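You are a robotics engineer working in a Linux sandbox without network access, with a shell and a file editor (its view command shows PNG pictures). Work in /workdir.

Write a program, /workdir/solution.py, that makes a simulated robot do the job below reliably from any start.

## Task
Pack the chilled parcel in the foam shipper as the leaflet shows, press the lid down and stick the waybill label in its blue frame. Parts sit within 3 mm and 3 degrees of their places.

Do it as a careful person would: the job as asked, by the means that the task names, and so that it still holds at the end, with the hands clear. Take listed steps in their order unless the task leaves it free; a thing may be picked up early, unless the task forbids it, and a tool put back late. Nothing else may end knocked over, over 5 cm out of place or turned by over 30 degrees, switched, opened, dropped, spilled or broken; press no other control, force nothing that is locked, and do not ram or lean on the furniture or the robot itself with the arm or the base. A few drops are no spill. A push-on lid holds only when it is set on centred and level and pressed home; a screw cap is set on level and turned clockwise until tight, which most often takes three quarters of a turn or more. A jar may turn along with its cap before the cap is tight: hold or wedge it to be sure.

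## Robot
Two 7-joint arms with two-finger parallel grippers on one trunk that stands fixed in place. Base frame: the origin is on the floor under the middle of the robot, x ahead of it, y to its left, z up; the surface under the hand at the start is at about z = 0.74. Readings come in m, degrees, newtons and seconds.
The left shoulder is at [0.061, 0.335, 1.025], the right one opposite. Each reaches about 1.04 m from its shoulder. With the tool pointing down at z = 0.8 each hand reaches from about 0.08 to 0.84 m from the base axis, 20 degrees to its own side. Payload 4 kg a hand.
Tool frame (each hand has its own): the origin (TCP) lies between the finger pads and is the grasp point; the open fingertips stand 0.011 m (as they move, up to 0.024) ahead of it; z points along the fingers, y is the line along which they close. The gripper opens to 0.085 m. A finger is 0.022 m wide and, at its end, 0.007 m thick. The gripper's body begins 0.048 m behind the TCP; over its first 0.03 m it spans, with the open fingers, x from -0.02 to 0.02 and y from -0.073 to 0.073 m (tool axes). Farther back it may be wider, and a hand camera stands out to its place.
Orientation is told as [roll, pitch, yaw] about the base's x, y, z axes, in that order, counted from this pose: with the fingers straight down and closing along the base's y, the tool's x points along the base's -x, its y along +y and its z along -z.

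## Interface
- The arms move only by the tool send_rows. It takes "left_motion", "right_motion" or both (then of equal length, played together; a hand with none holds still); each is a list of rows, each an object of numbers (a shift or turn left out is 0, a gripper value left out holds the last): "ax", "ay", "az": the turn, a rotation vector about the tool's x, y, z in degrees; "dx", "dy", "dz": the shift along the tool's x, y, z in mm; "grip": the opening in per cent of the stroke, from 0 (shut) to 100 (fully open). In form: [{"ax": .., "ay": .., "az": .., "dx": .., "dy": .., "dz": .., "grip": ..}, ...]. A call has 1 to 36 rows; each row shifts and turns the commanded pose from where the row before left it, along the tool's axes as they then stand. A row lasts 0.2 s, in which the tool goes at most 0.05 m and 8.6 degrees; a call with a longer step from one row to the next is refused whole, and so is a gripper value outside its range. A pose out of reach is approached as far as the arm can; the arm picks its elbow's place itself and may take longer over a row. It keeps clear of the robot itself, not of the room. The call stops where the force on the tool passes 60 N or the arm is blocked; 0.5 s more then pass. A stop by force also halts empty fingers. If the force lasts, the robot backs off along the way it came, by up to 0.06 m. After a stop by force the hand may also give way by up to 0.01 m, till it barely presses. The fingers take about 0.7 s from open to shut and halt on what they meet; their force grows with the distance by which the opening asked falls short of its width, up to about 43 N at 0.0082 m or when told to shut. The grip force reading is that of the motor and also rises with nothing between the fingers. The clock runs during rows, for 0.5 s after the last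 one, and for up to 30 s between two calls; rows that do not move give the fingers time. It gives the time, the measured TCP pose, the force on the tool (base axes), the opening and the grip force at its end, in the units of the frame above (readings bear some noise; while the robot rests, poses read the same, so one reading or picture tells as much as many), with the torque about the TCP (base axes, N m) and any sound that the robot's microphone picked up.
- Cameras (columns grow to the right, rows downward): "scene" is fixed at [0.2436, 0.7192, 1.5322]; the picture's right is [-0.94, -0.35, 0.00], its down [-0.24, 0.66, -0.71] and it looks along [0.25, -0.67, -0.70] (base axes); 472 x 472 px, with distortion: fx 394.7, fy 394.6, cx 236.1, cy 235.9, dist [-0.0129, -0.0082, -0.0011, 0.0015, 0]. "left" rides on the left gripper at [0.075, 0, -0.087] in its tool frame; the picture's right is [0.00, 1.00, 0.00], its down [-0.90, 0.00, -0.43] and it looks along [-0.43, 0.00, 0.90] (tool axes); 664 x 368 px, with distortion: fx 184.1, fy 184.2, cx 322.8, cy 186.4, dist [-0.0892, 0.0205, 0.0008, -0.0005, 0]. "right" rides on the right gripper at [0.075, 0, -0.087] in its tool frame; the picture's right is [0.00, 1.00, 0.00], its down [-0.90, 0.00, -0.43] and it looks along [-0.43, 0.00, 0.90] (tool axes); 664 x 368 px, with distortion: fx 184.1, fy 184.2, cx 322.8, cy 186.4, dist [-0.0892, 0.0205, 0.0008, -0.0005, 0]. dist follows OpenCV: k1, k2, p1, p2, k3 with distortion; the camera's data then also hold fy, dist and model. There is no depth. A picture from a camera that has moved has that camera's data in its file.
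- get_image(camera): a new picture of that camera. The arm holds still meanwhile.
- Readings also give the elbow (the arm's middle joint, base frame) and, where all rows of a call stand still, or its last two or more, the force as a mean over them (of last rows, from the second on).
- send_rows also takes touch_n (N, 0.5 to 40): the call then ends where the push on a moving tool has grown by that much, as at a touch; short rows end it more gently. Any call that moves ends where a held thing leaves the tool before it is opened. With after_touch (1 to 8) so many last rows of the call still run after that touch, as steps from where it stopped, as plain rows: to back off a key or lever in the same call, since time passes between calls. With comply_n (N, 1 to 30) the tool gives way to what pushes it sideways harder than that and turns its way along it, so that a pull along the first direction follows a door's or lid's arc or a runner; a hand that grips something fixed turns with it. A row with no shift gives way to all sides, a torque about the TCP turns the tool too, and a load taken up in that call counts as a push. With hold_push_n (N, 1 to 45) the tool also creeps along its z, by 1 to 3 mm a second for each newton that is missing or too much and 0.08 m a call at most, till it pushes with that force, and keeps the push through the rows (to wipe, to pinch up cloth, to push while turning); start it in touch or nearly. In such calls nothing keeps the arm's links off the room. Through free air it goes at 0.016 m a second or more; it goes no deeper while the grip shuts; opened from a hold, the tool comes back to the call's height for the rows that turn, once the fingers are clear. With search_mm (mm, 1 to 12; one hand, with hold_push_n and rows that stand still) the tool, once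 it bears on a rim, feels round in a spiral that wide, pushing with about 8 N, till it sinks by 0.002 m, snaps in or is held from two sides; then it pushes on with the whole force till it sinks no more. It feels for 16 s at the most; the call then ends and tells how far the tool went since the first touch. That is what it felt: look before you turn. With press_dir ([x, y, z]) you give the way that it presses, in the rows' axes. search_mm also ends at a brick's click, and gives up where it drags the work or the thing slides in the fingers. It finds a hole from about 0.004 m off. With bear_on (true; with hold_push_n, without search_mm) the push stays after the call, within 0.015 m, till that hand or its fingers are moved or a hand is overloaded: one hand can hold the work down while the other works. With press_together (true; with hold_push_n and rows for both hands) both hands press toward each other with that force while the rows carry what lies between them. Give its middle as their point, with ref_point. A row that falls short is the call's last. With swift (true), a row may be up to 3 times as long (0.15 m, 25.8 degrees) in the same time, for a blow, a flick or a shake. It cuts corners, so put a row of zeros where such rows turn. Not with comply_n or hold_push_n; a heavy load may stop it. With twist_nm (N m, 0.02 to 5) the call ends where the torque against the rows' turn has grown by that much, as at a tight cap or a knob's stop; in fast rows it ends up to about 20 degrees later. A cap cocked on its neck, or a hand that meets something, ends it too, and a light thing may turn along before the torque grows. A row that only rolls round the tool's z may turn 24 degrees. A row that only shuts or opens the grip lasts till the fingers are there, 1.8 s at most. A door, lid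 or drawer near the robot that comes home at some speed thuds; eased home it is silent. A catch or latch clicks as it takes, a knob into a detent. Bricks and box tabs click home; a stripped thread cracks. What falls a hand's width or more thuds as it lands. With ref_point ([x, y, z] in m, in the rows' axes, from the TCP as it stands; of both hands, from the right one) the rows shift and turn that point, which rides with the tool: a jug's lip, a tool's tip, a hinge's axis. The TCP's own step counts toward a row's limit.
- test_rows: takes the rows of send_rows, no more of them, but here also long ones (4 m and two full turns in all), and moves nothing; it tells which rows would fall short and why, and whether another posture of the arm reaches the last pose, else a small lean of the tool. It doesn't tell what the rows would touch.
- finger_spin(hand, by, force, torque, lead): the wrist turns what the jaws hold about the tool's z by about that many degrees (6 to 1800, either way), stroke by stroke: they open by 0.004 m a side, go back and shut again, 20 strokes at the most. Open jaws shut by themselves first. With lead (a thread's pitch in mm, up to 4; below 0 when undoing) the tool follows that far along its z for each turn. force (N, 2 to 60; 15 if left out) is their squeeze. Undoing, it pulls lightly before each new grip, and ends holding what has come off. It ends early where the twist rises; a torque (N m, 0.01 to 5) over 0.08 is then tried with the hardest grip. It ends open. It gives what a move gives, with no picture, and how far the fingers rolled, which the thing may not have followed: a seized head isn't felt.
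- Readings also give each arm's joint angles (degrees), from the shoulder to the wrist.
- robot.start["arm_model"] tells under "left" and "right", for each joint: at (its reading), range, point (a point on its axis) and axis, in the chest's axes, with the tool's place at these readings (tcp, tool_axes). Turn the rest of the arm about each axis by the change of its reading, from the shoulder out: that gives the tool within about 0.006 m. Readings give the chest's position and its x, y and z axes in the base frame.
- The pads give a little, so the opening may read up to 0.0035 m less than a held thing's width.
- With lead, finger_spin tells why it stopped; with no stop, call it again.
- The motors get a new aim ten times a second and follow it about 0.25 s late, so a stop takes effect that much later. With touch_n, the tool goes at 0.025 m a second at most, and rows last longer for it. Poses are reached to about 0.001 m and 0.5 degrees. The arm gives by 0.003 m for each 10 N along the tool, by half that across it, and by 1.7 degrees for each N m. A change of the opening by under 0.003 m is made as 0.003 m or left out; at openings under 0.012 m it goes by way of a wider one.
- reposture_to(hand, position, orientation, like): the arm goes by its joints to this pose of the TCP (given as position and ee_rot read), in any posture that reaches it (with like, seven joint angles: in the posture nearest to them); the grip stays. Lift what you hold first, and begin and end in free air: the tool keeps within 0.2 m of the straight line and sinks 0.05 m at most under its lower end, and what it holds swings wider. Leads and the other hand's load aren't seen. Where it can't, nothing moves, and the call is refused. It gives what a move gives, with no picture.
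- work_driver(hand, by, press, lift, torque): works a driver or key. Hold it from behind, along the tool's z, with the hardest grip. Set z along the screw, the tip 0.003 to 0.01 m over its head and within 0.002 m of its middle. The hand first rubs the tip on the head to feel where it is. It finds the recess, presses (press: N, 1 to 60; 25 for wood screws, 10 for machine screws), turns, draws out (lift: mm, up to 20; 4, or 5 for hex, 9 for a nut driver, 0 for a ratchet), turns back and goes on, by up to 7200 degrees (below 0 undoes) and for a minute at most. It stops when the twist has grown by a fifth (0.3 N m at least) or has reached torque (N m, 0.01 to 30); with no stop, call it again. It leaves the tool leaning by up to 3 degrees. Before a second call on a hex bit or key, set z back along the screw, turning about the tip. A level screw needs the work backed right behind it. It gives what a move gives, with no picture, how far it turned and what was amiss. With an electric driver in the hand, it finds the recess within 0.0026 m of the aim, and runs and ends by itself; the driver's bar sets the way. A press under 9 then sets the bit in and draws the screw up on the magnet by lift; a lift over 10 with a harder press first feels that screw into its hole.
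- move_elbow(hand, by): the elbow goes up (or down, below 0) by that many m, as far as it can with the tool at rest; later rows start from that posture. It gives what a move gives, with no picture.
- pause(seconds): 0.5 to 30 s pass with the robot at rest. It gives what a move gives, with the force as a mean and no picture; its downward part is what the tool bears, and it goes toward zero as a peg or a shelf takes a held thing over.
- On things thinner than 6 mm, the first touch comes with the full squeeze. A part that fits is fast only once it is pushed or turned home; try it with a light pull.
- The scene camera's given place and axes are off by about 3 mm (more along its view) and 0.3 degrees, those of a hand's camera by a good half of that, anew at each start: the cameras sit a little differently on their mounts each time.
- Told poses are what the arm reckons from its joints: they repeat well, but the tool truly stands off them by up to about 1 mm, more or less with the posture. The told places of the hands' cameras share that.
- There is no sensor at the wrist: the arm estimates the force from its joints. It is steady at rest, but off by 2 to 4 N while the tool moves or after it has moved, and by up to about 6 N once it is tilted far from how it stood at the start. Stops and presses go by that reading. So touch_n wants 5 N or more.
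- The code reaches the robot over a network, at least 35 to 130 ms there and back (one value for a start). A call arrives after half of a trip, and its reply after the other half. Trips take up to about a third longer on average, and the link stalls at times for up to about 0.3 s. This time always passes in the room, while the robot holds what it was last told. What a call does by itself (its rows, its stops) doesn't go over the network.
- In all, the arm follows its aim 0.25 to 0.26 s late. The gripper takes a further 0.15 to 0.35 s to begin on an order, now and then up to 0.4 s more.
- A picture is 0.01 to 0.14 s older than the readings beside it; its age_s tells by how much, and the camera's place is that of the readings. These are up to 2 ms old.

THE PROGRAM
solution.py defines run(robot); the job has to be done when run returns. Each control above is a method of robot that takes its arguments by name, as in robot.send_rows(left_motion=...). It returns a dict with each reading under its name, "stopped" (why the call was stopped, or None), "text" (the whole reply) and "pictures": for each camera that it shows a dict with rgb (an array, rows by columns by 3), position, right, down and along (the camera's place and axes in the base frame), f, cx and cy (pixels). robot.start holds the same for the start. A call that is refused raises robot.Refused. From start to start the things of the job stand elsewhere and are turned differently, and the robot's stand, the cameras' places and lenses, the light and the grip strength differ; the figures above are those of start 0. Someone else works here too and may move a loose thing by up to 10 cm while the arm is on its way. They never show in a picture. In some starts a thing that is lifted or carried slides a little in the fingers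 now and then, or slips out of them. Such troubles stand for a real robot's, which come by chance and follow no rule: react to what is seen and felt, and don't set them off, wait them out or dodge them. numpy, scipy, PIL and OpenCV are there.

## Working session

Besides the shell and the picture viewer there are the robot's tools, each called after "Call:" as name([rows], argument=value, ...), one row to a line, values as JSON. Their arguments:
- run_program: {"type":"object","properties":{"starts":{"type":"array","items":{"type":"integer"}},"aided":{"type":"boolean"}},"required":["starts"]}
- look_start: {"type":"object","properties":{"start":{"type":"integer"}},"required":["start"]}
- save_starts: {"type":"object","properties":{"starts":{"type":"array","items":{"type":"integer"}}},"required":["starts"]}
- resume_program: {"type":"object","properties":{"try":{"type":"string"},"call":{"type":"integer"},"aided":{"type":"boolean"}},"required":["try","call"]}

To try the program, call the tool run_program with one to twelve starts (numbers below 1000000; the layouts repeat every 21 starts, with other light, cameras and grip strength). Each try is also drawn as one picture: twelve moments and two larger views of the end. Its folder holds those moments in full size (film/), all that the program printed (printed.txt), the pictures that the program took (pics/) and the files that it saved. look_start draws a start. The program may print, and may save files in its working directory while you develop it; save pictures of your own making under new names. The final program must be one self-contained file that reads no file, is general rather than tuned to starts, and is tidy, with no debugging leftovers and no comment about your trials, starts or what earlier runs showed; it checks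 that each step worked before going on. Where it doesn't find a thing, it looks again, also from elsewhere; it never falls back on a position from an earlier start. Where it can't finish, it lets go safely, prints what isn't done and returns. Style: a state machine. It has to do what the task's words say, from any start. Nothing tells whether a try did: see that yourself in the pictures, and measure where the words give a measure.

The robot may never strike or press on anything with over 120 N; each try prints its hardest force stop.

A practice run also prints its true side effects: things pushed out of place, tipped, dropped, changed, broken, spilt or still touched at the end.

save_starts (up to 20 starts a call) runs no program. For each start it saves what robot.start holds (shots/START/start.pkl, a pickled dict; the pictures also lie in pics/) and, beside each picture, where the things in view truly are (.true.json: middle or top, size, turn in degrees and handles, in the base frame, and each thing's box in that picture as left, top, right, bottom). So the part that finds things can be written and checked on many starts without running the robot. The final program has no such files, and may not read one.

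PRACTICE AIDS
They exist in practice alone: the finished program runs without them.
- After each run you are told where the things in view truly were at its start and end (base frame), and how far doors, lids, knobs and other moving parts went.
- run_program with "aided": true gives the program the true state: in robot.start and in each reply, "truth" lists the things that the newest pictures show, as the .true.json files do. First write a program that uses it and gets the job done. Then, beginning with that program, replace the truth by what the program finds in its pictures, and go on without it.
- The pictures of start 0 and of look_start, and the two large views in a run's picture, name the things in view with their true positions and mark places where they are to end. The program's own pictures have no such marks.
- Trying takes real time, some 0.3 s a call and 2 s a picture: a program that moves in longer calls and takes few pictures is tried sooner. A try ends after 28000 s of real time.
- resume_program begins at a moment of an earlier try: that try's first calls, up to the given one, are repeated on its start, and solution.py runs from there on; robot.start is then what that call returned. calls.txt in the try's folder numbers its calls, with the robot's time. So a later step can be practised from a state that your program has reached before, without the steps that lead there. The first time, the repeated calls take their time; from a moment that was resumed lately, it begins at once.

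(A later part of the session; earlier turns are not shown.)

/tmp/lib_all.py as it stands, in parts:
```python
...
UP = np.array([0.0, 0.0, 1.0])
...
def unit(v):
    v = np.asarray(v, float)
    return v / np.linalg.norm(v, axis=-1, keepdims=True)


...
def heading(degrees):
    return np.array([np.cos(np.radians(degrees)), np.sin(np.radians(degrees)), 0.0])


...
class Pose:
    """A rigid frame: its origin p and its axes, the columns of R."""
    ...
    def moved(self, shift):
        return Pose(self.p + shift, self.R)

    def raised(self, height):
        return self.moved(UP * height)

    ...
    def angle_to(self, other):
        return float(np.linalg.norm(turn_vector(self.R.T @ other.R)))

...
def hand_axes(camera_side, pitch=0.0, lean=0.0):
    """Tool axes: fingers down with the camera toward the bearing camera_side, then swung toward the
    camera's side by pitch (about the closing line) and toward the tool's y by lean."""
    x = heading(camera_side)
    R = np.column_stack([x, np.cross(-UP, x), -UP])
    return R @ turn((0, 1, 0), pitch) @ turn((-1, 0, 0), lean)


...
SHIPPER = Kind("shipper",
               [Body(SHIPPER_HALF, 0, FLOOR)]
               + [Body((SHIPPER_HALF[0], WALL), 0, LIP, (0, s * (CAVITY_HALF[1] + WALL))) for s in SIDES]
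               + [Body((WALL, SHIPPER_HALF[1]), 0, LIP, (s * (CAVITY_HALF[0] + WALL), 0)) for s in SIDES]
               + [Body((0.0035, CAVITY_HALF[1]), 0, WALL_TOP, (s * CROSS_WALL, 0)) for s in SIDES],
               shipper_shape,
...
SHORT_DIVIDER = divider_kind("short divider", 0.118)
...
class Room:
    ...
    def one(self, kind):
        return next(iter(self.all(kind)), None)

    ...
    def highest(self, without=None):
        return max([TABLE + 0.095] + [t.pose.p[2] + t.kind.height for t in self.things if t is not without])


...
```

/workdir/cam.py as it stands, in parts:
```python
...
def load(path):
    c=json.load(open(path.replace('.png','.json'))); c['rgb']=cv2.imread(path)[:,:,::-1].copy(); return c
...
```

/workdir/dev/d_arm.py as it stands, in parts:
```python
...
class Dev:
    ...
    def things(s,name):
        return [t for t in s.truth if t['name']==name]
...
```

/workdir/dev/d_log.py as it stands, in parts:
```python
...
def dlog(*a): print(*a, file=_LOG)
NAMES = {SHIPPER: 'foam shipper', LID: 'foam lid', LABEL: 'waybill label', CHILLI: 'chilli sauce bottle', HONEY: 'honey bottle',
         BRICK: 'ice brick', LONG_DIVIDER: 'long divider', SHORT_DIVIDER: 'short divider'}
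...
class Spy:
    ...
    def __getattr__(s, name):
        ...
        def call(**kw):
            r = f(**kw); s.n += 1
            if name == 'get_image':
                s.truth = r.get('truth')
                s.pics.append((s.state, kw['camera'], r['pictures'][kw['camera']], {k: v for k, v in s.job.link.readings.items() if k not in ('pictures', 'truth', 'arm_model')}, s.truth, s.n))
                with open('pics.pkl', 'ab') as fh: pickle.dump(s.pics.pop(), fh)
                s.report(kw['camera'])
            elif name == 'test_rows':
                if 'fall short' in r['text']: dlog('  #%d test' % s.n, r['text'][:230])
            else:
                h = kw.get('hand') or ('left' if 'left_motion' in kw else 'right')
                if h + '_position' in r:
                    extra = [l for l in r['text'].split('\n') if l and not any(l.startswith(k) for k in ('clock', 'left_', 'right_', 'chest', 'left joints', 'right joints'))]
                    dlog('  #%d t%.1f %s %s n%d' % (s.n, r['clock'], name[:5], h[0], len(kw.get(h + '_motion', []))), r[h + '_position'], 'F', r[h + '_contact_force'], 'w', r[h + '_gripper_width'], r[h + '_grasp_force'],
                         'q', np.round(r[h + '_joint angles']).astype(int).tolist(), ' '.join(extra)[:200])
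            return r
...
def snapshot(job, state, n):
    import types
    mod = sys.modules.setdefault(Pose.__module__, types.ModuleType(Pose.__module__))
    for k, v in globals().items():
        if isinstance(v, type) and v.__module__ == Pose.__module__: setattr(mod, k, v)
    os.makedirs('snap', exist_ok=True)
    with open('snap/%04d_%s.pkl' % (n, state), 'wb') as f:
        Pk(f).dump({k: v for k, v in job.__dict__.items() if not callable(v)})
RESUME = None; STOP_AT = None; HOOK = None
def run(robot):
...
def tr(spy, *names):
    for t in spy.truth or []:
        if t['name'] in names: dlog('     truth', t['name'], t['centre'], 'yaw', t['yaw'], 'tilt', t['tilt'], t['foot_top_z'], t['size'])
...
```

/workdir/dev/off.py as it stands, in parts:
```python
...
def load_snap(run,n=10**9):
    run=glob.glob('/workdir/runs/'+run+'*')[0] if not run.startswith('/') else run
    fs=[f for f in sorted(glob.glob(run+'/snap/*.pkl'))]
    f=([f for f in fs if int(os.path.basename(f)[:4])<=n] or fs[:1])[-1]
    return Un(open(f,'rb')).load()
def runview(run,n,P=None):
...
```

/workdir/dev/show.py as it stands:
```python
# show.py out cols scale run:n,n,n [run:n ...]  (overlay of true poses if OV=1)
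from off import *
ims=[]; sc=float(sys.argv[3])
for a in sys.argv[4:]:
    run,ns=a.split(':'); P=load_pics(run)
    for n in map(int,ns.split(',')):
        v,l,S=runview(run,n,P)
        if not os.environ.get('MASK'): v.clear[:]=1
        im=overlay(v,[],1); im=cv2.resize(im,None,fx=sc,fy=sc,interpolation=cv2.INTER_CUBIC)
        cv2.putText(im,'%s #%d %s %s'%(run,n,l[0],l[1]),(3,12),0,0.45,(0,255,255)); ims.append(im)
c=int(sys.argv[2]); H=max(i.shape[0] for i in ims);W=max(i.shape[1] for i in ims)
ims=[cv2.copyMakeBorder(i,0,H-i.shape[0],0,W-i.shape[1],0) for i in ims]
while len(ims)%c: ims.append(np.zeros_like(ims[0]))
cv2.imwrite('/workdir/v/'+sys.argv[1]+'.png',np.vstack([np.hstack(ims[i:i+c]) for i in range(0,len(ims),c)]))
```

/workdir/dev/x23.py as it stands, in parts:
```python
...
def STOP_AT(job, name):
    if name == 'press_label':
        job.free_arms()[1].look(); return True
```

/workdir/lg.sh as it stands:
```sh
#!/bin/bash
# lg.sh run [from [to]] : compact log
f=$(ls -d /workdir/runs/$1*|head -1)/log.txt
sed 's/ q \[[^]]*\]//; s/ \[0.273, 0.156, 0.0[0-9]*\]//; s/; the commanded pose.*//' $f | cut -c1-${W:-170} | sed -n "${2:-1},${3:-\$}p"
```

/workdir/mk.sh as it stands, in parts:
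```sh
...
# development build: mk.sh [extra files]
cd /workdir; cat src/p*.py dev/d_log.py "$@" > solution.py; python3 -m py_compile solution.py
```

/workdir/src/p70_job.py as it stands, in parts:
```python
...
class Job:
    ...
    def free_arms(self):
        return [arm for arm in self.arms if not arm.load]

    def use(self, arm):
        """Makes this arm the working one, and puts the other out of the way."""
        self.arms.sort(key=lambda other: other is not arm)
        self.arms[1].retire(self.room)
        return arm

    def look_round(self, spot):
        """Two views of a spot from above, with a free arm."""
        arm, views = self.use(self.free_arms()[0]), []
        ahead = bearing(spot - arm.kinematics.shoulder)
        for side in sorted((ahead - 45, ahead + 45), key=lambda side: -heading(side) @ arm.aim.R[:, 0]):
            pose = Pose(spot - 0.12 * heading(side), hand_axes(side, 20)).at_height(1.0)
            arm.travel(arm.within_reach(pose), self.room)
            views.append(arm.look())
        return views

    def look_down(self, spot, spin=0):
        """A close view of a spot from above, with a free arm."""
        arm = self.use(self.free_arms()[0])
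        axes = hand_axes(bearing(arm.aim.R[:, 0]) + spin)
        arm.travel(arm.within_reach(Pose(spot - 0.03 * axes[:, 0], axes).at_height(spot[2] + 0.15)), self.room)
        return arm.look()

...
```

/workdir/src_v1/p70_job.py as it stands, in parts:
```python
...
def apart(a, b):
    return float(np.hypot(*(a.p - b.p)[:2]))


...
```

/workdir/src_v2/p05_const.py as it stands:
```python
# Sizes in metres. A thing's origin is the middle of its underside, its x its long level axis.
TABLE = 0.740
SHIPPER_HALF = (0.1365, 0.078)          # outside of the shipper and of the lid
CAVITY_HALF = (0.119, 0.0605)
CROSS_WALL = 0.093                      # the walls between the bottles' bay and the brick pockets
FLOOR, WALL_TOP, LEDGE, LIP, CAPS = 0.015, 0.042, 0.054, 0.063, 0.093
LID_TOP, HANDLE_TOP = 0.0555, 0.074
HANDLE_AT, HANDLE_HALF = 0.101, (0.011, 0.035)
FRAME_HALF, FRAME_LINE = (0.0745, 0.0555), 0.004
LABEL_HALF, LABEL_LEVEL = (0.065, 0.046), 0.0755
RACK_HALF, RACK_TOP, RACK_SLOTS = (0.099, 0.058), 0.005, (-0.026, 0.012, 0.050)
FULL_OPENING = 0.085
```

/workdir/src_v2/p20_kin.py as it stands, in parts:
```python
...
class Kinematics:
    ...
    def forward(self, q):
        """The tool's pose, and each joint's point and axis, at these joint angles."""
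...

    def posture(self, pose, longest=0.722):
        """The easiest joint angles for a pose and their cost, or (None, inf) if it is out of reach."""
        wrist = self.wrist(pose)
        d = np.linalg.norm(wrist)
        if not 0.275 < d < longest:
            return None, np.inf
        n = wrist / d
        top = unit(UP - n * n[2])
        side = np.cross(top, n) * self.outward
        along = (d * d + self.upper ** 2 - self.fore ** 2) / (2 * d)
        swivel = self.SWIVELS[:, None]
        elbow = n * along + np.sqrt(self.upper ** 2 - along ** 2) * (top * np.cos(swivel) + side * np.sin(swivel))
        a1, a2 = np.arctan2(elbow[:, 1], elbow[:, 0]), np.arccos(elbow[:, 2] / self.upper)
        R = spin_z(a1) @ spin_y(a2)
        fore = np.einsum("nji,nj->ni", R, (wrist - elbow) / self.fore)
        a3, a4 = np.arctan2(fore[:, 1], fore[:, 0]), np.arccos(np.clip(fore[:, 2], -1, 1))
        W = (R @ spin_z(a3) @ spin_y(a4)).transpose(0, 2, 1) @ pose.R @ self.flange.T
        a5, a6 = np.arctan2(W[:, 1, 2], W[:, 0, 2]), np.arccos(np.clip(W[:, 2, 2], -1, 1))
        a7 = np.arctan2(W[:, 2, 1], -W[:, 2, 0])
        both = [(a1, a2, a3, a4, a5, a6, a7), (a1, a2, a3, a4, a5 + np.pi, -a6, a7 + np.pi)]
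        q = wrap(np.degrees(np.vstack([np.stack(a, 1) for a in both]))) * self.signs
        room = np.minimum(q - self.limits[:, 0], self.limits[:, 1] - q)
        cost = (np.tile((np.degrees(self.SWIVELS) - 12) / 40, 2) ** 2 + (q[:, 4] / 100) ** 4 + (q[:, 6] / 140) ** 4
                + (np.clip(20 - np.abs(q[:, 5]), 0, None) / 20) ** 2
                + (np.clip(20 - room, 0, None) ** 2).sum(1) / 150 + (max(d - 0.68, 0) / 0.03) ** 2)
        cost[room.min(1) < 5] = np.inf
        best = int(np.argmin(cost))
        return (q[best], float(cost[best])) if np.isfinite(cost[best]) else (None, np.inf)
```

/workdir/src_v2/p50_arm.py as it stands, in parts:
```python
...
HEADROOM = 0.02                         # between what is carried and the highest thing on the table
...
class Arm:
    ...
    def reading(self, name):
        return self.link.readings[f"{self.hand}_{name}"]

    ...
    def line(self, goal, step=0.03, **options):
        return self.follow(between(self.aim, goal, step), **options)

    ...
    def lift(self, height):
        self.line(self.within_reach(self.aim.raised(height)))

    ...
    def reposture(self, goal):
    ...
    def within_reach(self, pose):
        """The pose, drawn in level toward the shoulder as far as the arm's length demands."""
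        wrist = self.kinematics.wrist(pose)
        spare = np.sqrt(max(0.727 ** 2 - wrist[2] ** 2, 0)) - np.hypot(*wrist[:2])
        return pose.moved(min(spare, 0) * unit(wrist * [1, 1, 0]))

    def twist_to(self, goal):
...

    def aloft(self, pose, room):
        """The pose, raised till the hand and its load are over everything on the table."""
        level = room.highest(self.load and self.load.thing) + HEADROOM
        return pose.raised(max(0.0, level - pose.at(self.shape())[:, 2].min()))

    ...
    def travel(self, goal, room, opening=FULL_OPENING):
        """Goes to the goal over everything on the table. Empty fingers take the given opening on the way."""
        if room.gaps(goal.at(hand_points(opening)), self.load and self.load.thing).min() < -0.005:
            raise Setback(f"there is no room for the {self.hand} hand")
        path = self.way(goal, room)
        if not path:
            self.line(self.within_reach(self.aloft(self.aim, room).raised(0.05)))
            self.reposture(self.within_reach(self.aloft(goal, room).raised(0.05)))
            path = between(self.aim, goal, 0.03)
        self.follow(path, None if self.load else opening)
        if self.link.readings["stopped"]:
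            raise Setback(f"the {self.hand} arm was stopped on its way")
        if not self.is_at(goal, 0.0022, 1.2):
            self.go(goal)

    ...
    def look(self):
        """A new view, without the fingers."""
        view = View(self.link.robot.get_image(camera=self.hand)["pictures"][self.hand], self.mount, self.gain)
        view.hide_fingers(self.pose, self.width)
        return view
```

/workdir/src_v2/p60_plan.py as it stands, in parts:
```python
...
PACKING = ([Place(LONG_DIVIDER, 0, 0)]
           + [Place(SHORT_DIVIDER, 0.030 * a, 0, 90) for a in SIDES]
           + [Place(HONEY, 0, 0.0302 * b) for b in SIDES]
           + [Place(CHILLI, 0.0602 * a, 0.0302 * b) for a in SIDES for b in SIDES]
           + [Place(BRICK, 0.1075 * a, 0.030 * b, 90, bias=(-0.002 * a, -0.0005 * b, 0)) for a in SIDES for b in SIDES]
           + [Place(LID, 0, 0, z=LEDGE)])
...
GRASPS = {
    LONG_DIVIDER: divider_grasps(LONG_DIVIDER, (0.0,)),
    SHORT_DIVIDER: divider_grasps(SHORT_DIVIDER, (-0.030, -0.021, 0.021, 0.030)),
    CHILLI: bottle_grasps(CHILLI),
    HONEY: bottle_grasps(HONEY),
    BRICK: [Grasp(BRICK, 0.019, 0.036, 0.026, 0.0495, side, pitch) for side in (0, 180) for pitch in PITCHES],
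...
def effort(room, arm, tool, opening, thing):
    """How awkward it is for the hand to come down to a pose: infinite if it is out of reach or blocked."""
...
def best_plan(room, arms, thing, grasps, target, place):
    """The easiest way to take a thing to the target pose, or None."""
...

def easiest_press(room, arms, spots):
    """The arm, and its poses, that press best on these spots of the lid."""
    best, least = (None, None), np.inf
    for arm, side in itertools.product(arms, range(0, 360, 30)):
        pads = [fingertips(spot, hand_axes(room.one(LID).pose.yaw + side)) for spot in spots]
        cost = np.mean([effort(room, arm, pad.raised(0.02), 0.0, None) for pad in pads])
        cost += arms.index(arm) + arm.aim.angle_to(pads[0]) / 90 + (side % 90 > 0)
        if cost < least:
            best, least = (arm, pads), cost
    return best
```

Call:
resume_program(try="045_start42", call=69, aided=true)

```text
start 42: the program ran to its end; ended at 120 s after 16 calls; force stops 0; side effects: none; picture: runs/060_start42/film.png
truly, at the start (base frame, m): foam shipper middle [0.571, -0.093, 0.771], turned -91.0 degrees; long divider middle [0.763, -0.07, 0.767], turned -90.0 degrees; short divider middle [0.725, -0.07, 0.767], turned -90.0 degrees; short divider middle [0.687, -0.07, 0.767], turned -90.0 degrees; chilli sauce bottle middle [0.387, -0.196, 0.779], turned 24.0 degrees; honey bottle middle [0.439, -0.113, 0.779], turned 86.0 degrees; chilli sauce bottle middle [0.592, -0.333, 0.779], turned -156.0 degrees; chilli sauce bottle middle [0.525, -0.458, 0.779], turned -10.0 degrees; honey bottle middle [0.638, -0.455, 0.779], turned 58.0 degrees; chilli sauce bottle middle [0.37, -0.36, 0.779], turned 145.0 degrees; ice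 brick middle [0.799, 0.25, 0.774], turned 16.0 degrees; ice brick middle [0.568, 0.326, 0.774], turned -56.0 degrees; ice brick middle [0.423, 0.388, 0.774], turned -174.0 degrees; ice brick middle [0.88, 0.264, 0.774], turned 146.0 degrees; foam lid middle [0.575, 0.169, 0.777], turned -1.0 degrees; waybill label middle [0.731, -0.323, 0.815], turned -104.0 degrees
truly, at the end (base frame, m): foam shipper middle [0.571, -0.093, 0.771], turned -90.0 degrees; long divider middle [0.629, 0.025, 0.804], turned 162.0 degrees; short divider middle [0.725, -0.07, 0.767], turned -90.0 degrees; short divider middle [0.687, -0.07, 0.767], turned -90.0 degrees; chilli sauce bottle middle [0.387, -0.196, 0.779], turned 24.0 degrees; honey bottle middle [0.439, -0.113, 0.779], turned 86.0 degrees; chilli sauce bottle middle [0.592, -0.333, 0.779], turned -156.0 degrees; chilli sauce bottle middle [0.525, -0.458, 0.779], turned -10.0 degrees; honey bottle middle [0.638, -0.455, 0.779], turned 58.0 degrees; chilli sauce bottle middle [0.37, -0.36, 0.779], turned 145.0 degrees; ice brick middle [0.799, 0.25, 0.774], turned 16.0 degrees; ice brick middle [0.568, 0.326, 0.774], turned -56.0 degrees; ice brick middle [0.423, 0.388, 0.774], turned -174.0 degrees; ice brick middle [0.88, 0.264, 0.774], turned 146.0 degrees; foam lid middle [0.575, 0.169, 0.777], turned -1.0 degrees; waybill label middle [0.731, -0.323, 0.815], turned -104.0 degrees
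```

```bash
cd /workdir && W=230 ./lg.sh 060; cd dev; ns=$(grep -o "#[0-9]* pic" ../runs/060*/log.txt | tr -d '#pic ' | paste -sd,); python3 show.py a 2 1.3 060:$ns
```

```text
  #71 t100.8 send_ l n16 [0.4199, 0.4497, 1.0195] F [1.5, -0.8, 1.0] w 0.0852 0.1 
  #73 t102.4 send_ r n4 [0.6673, 0.0123, 0.8604] F [0.2, -0.8, 0.6] w 0.0653 0.1 
  #74 pic right | label-lid [168.1, -488.0, 38.0] yaw -13.0 tilt 0 z [0.815, 0.816] lid tilt 0 | lid true-believed [-0.1, 1.1, 0.0]
     truth long divider [0.628, 0.025, 0.804] yaw 162.0 tilt 90 [0.803, 0.806] [0.179, 0.003, 0.044]
  #75 t105.0 send_ r n10 [0.6666, 0.0123, 0.8202] F [1.1, -0.6, 1.4] w 0.0653 0.1 
  #76 t106.9 send_ r n1 [0.6667, 0.0122, 0.8206] F [1.1, -0.5, 1.4] w 0.0439 30.4 
  #77 pic right | label-lid [168.1, -488.0, 38.0] yaw -13.0 tilt 0 z [0.815, 0.816] lid tilt 0 | lid true-believed [-0.1, 1.1, 0.0]
     truth long divider [0.628, 0.025, 0.805] yaw 162.0 tilt 90 [0.802, 0.807] [0.179, 0.003, 0.044]
  #78 t109.3 send_ r n9 [0.6673, 0.0117, 0.9005] F [0.6, 0.5, -0.8] w 0.0439 30.3 
  #79 pic right | label-lid [168.1, -488.0, 38.0] yaw -13.0 tilt 0 z [0.815, 0.816] lid tilt 0 | lid true-believed [-0.1, 1.1, 0.0]
     truth long divider [0.629, 0.024, 0.885] yaw 162.0 tilt 90 [0.882, 0.887] [0.179, 0.003, 0.044]
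  #80 t112.1 send_ r n11 [0.6673, 0.0119, 0.9006] F [0.6, 0.5, -0.8] w 0.0439 30.5 
  #81 pic right | label-lid [168.1, -488.0, 38.0] yaw -13.0 tilt 0 z [0.815, 0.816] lid tilt 0 | lid true-believed [-0.1, 1.1, 0.0]
     truth long divider [0.629, 0.024, 0.885] yaw 162.0 tilt 90 [0.882, 0.887] [0.179, 0.003, 0.044]
  #82 t116.1 send_ r n17 [0.6672, 0.0118, 0.8205] F [1.0, 0.2, 1.0] w 0.0439 31.2 
  #83 t117.3 send_ r n1 [0.6672, 0.0117, 0.8205] F [1.1, -0.2, 0.9] w 0.0708 0.2 
  #84 t119.6 send_ r n9 [0.6674, 0.0123, 0.9005] F [1.2, -1.5, -2.2] w 0.0708 0.1 
  #85 pic right | label-lid [168.1, -488.0, 38.0] yaw -13.0 tilt 0 z [0.815, 0.816] lid tilt 0 | lid true-believed [-0.1, 1.1, 0.0]
     truth long divider [0.629, 0.025, 0.804] yaw 162.0 tilt 90 [0.803, 0.806] [0.179, 0.003, 0.044]
== end t119.6Traceback (most recent call last):
  File "/workdir/dev/show.py", line 7, in <module>
    v,l,S=runview(run,n,P)
          ~~~~~~~^^^^^^^^^
  File "/workdir/dev/off.py", line 53, in runview
    P=P or load_pics(run); l=P[n]; S=load_snap(run,n)
                                     ~~~~~~~~~^^^^^^^
  File "/workdir/dev/off.py", line 50, in load_snap
    f=([f for f in fs if int(os.path.basename(f)[:4])<=n] or fs[:1])[-1]
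      ~~~~~~~~~~~~~~~~~~~~~~~~~~~~~~~~~~~~~~~~~~~~~~~~~~~~~~~~~~~~~~^^^^
IndexError: list index out of range
```

View /workdir/v/a.png

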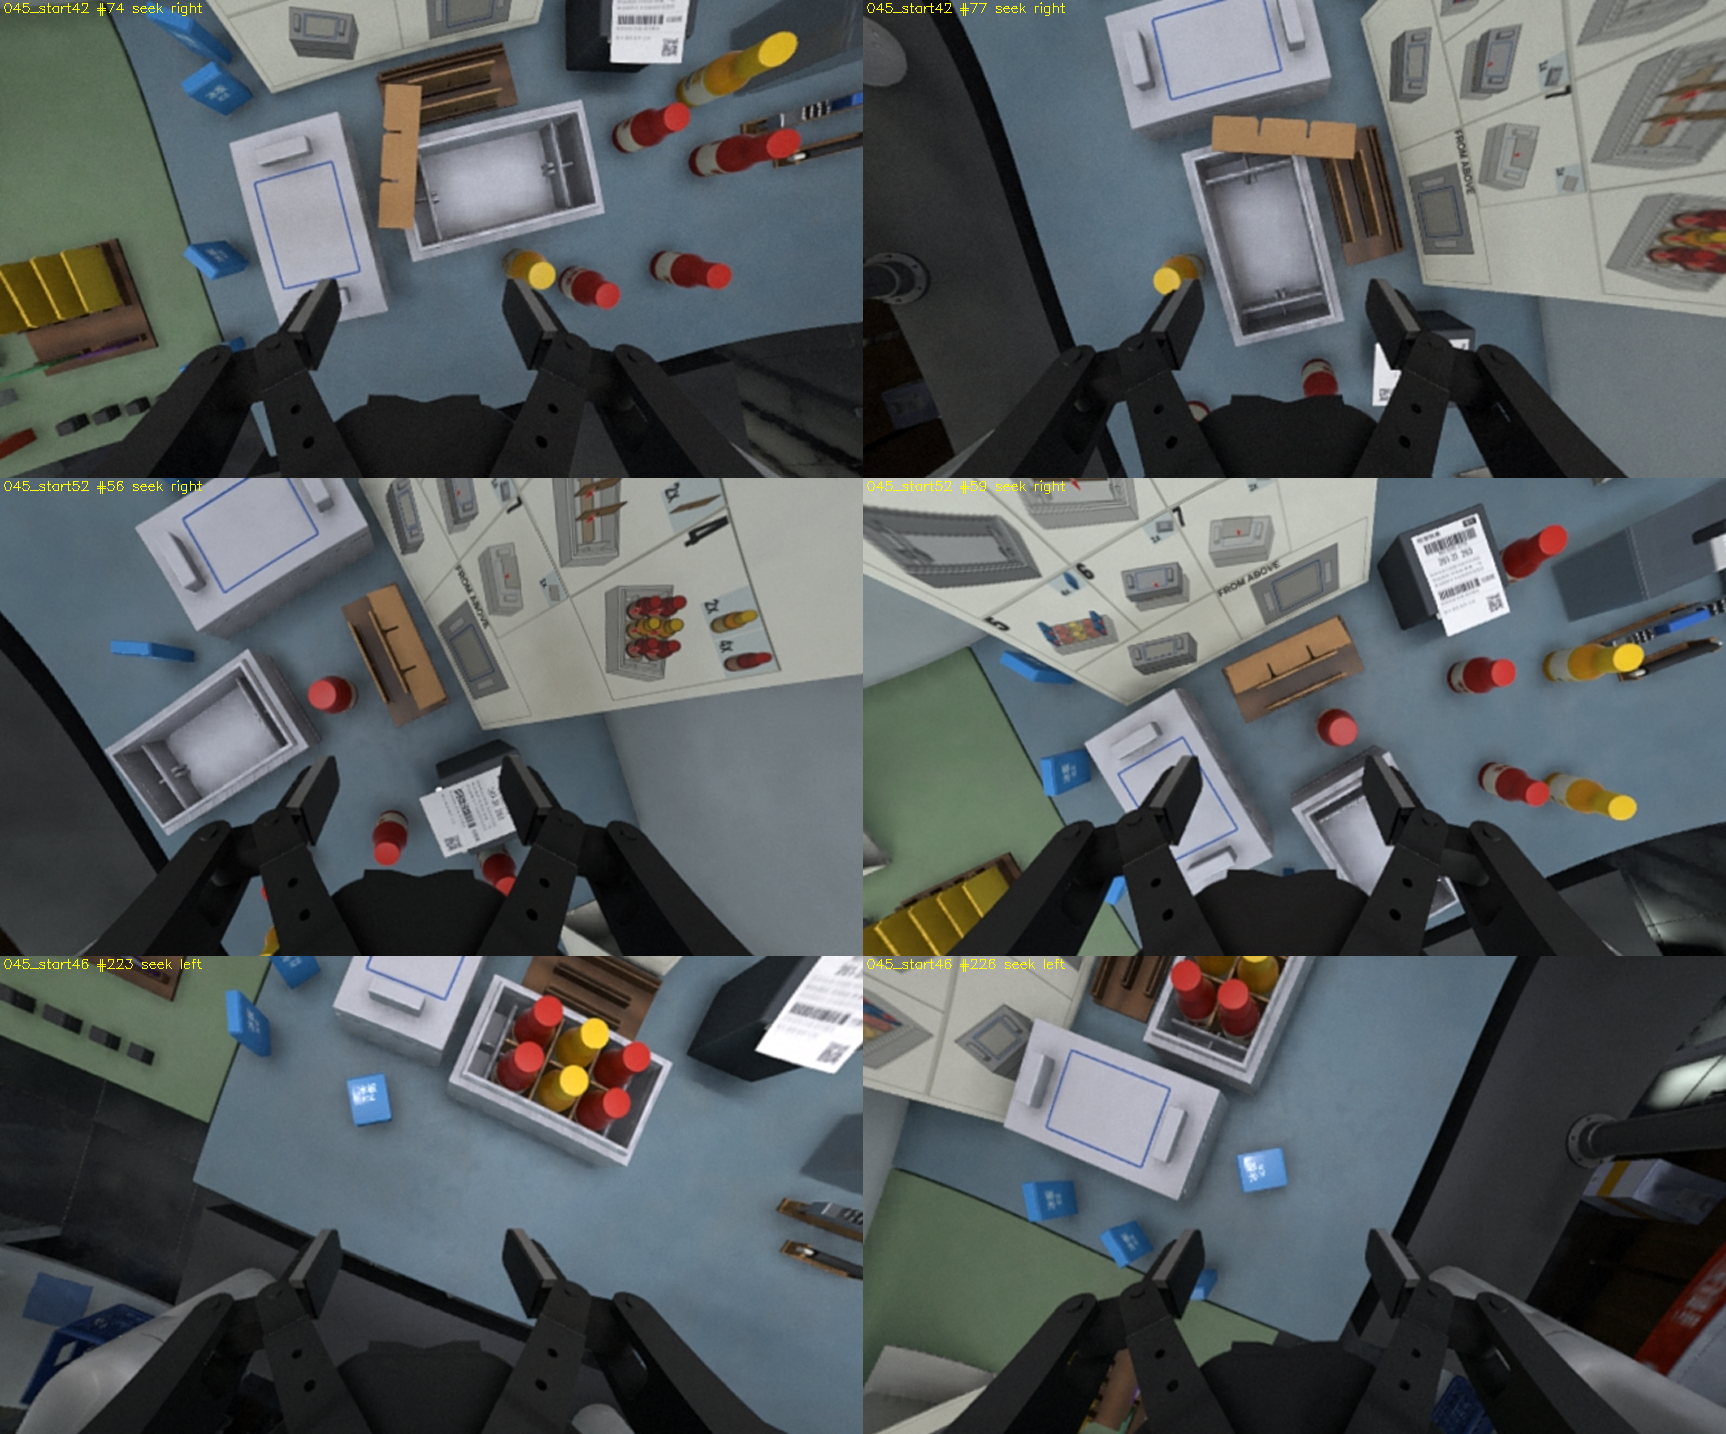

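```bash
cd /workdir && python3 - <<'E'
p='src/p20_kin.py'; s=open(p).read()
s=s.replace('''    def posture(self, pose, longest=0.722):
''','''    def nearest(self, height):
        """The least level distance of the wrist at this height at which the upper arm still leans forward."""
        elbow = self.upper * heading(82)
        return elbow[0] + np.sqrt(max(self.fore ** 2 - (elbow[1] - height) ** 2, 0))

    def posture(self, pose, longest=0.722):
''')
s=s.replace('''(max(d - 0.68, 0) / 0.03) ** 2)
''','''(max(d - 0.68, 0) / 0.03) ** 2
                + (max(self.nearest(wrist[2]) - np.hypot(*wrist[:2]), 0) / 0.01) ** 2)
''')
open(p,'w').write(s)
p='src/p50_arm.py'; s=open(p).read()
s=s.replace('''        """The pose, drawn in level toward the shoulder as far as the arm's length demands."""
        wrist = self.kinematics.wrist(pose)
        spare = np.sqrt(max(0.727 ** 2 - wrist[2] ** 2, 0)) - np.hypot(*wrist[:2])
        return pose.moved(min(spare, 0) * unit(wrist * [1, 1, 0]))
''','''        """The pose, shifted level toward the shoulder or away from it as far as the arm demands."""
        wrist = self.kinematics.wrist(pose)
        level = np.hypot(*wrist[:2])
        allowed = np.clip(level, self.kinematics.nearest(wrist[2]), np.sqrt(max(0.727 ** 2 - wrist[2] ** 2, 0)))
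        return pose.moved((allowed - level) * unit(wrist * [1, 1, 0]))
''')
s=s.replace('''    def aloft(self, pose, room):
        """The pose, raised till the hand and its load are over everything on the table."""
        level = room.highest(self.load and self.load.thing) + HEADROOM
''','''    def aloft(self, pose, room, headroom=HEADROOM):
        """The pose, raised till the hand and its load are over everything on the table."""
        level = room.highest(self.load and self.load.thing) + headroom
''')
s=s.replace('''            self.line(self.within_reach(self.aloft(self.aim, room).raised(0.05)))
            self.reposture(self.within_reach(self.aloft(goal, room).raised(0.05)))
''','''            self.line(self.within_reach(self.aloft(self.aim, room, 0.07)))
            if self.reading("joint angles")[1] < 0:
                # The shoulder has turned over; it can only turn back where the upper arm stands upright.
                self.line(self.rest)
                self.reposture(self.rest)
            self.reposture(self.within_reach(self.aloft(goal, room, 0.07)))
''')
open(p,'w').write(s)
p='src/p60_plan.py'; s=open(p).read()
s=s.replace('''def easiest_press(''','''def easiest_views(room, arms, spot, height):
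    """The arm, and three poses of it, from which its camera sees a spot best from about this height over it."""
    options = []
    for arm, side, pitch in itertools.product(arms, range(0, 360, 30), (15, 30)):
        axes, cost, poses = hand_axes(side, pitch), 0.0, []
        for ahead, aside in ((-0.35, -0.55), (0.5 - pitch / 75, 0), (-0.35, 0.55)):
            eye = spot + height * (ahead * heading(side) + aside * heading(side + 90) + UP)
            wanted = arm.aloft(Pose(eye - axes @ CAMERA_AT, axes), room)
            poses.append(arm.within_reach(wanted))
            cost += effort(room, arm, poses[-1], FULL_OPENING, None) / 3 + 30 * apart(wanted, poses[-1])
        options.append((cost + 2 * arms.index(arm) + arm.aim.angle_to(poses[0]) / 60, arm, poses))
    _, arm, poses = min(options, key=first)
    return arm, poses[::-1] if apart(arm.aim, poses[-1]) < apart(arm.aim, poses[0]) else poses


def easiest_press(''')
open(p,'w').write(s)
p='src/p05_const.py'; s=open(p).read()
s=s.replace("FULL_OPENING = 0.085\n","FULL_OPENING = 0.085\nCAMERA_AT = np.array([0.075, 0, -0.087])\n")
open(p,'w').write(s)
p='src/p70_job.py'; s=open(p).read()
a=s.index("    def look_round"); b=s.index("    def look_down")
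s=s[:a]+'''    def look_round(self, spot, height=0.24):
        """Three views of a spot from above, with a free arm."""
        arm, poses = easiest_views(self.room, self.free_arms(), spot, height)
        self.use(arm)
        views = []
        for pose in poses:
            arm.travel(pose, self.room)
            views.append(arm.look())
        return views

'''+s[b:]
open(p,'w').write(s)

p='dev/d_log.py'; s=open(p).read()
s=s.replace('''            r = f(**kw); s.n += 1
''','''            forced = False
            if name == 'send_rows' and DROP and s.job and s.job.plan and s.job.plan.arm.load and (s.job.plan.arm.hand + '_motion') in kw:
                key = s.job.plan.arm.hand + '_motion'; k = DROP(s.job, s, kw[key])
                if k is not None:
                    k = min(k, len(kw[key]) - 1); m = [dict(x) for x in kw[key][:k + 3]]; m += [{} for _ in range(k + 9 - len(m))]
                    m[k]['grip'] = min(100, 100 * (s.job.plan.arm.width + 0.006) / 0.085); m[k + 4]['grip'] = 0
                    kw = {key: m}; forced = True; dlog('  FORCED DROP', s.job.plan.thing.kind.name, 'row', k)
            r = f(**kw); s.n += 1
            if forced: r['stopped'] = 'forced'
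''')
s=s.replace("RESUME = None; STOP_AT = None; HOOK = None","RESUME = None; STOP_AT = None; HOOK = None; DROP = None")
open(p,'w').write(s)
p='dev/off.py'; s=open(p).read()
s=s.replace("    fs=[f for f in sorted(glob.glob(run+'/snap/*.pkl'))]\n","    fs=[f for f in sorted(glob.glob(run+'/snap/*.pkl'))]\n    if not fs: return {'arms':[]}\n")
open(p,'w').write(s)
E
cat > dev/x27.py <<'E'
# data collection: drop one thing of each colour, and look round it
import random
ARMED = []
def DROP(job, spy, rows):
    if spy.state == 'carry' and ARMED and len(rows) > 5:
        ARMED.pop()
        return random.choice([2, 3, 3, 4, 4, random.randrange(3, len(rows))])
def HOOK(job, spy):
    random.seed(int(abs(job.link.readings['left_position'][1]) * 1e5 + abs(job.link.readings['right_position'][0]) * 1e7))
    st = job.survey
    while st.__name__ != 'choose': st = st()
    room = job.room
    first_divider = random.choice([0, 0, 1])
    for place in (PACKING[first_divider], PACKING[9], PACKING[3], PACKING[5], PACKING[1], PACKING[11]):
        try:
            loose = room.loose(place.kind); random.shuffle(loose)
            if place.kind is SHORT_DIVIDER: loose.sort(key=lambda t: t.pose.p[0])
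            target = room.one(SHIPPER).pose @ place.pose
            job.plan = next(filter(None, (best_plan(room, job.arms, t, GRASPS[t.kind], target, place) for t in loose)), None)
            if not job.plan: continue
            thing = job.plan.thing
            st = job.approach; ARMED[:] = [1]
            try:
                while st.__name__ in ('approach', 'take', 'carry'): st = st()
                continue
            except Setback:
                if ARMED: 
                    job.plan.arm.lift(0.05); continue
            arm = job.plan.arm; arm.load = None
            spot = arm.pose.p * [1, 1, 0] + (TABLE + 0.02) * UP
            room.things.remove(thing); job.plan = None
            dlog('DATA', thing.kind.name, spot.round(3).tolist()); snapshot(job, 'data', spy.n); spy.state = 'data ' + thing.kind.name
            job.look_round(spot); tr(spy, NAMES[thing.kind])
        except Setback as e:
            dlog('skipped', e)
E
./mk.sh dev/x27.py && echo ok
```

```text
ok
```

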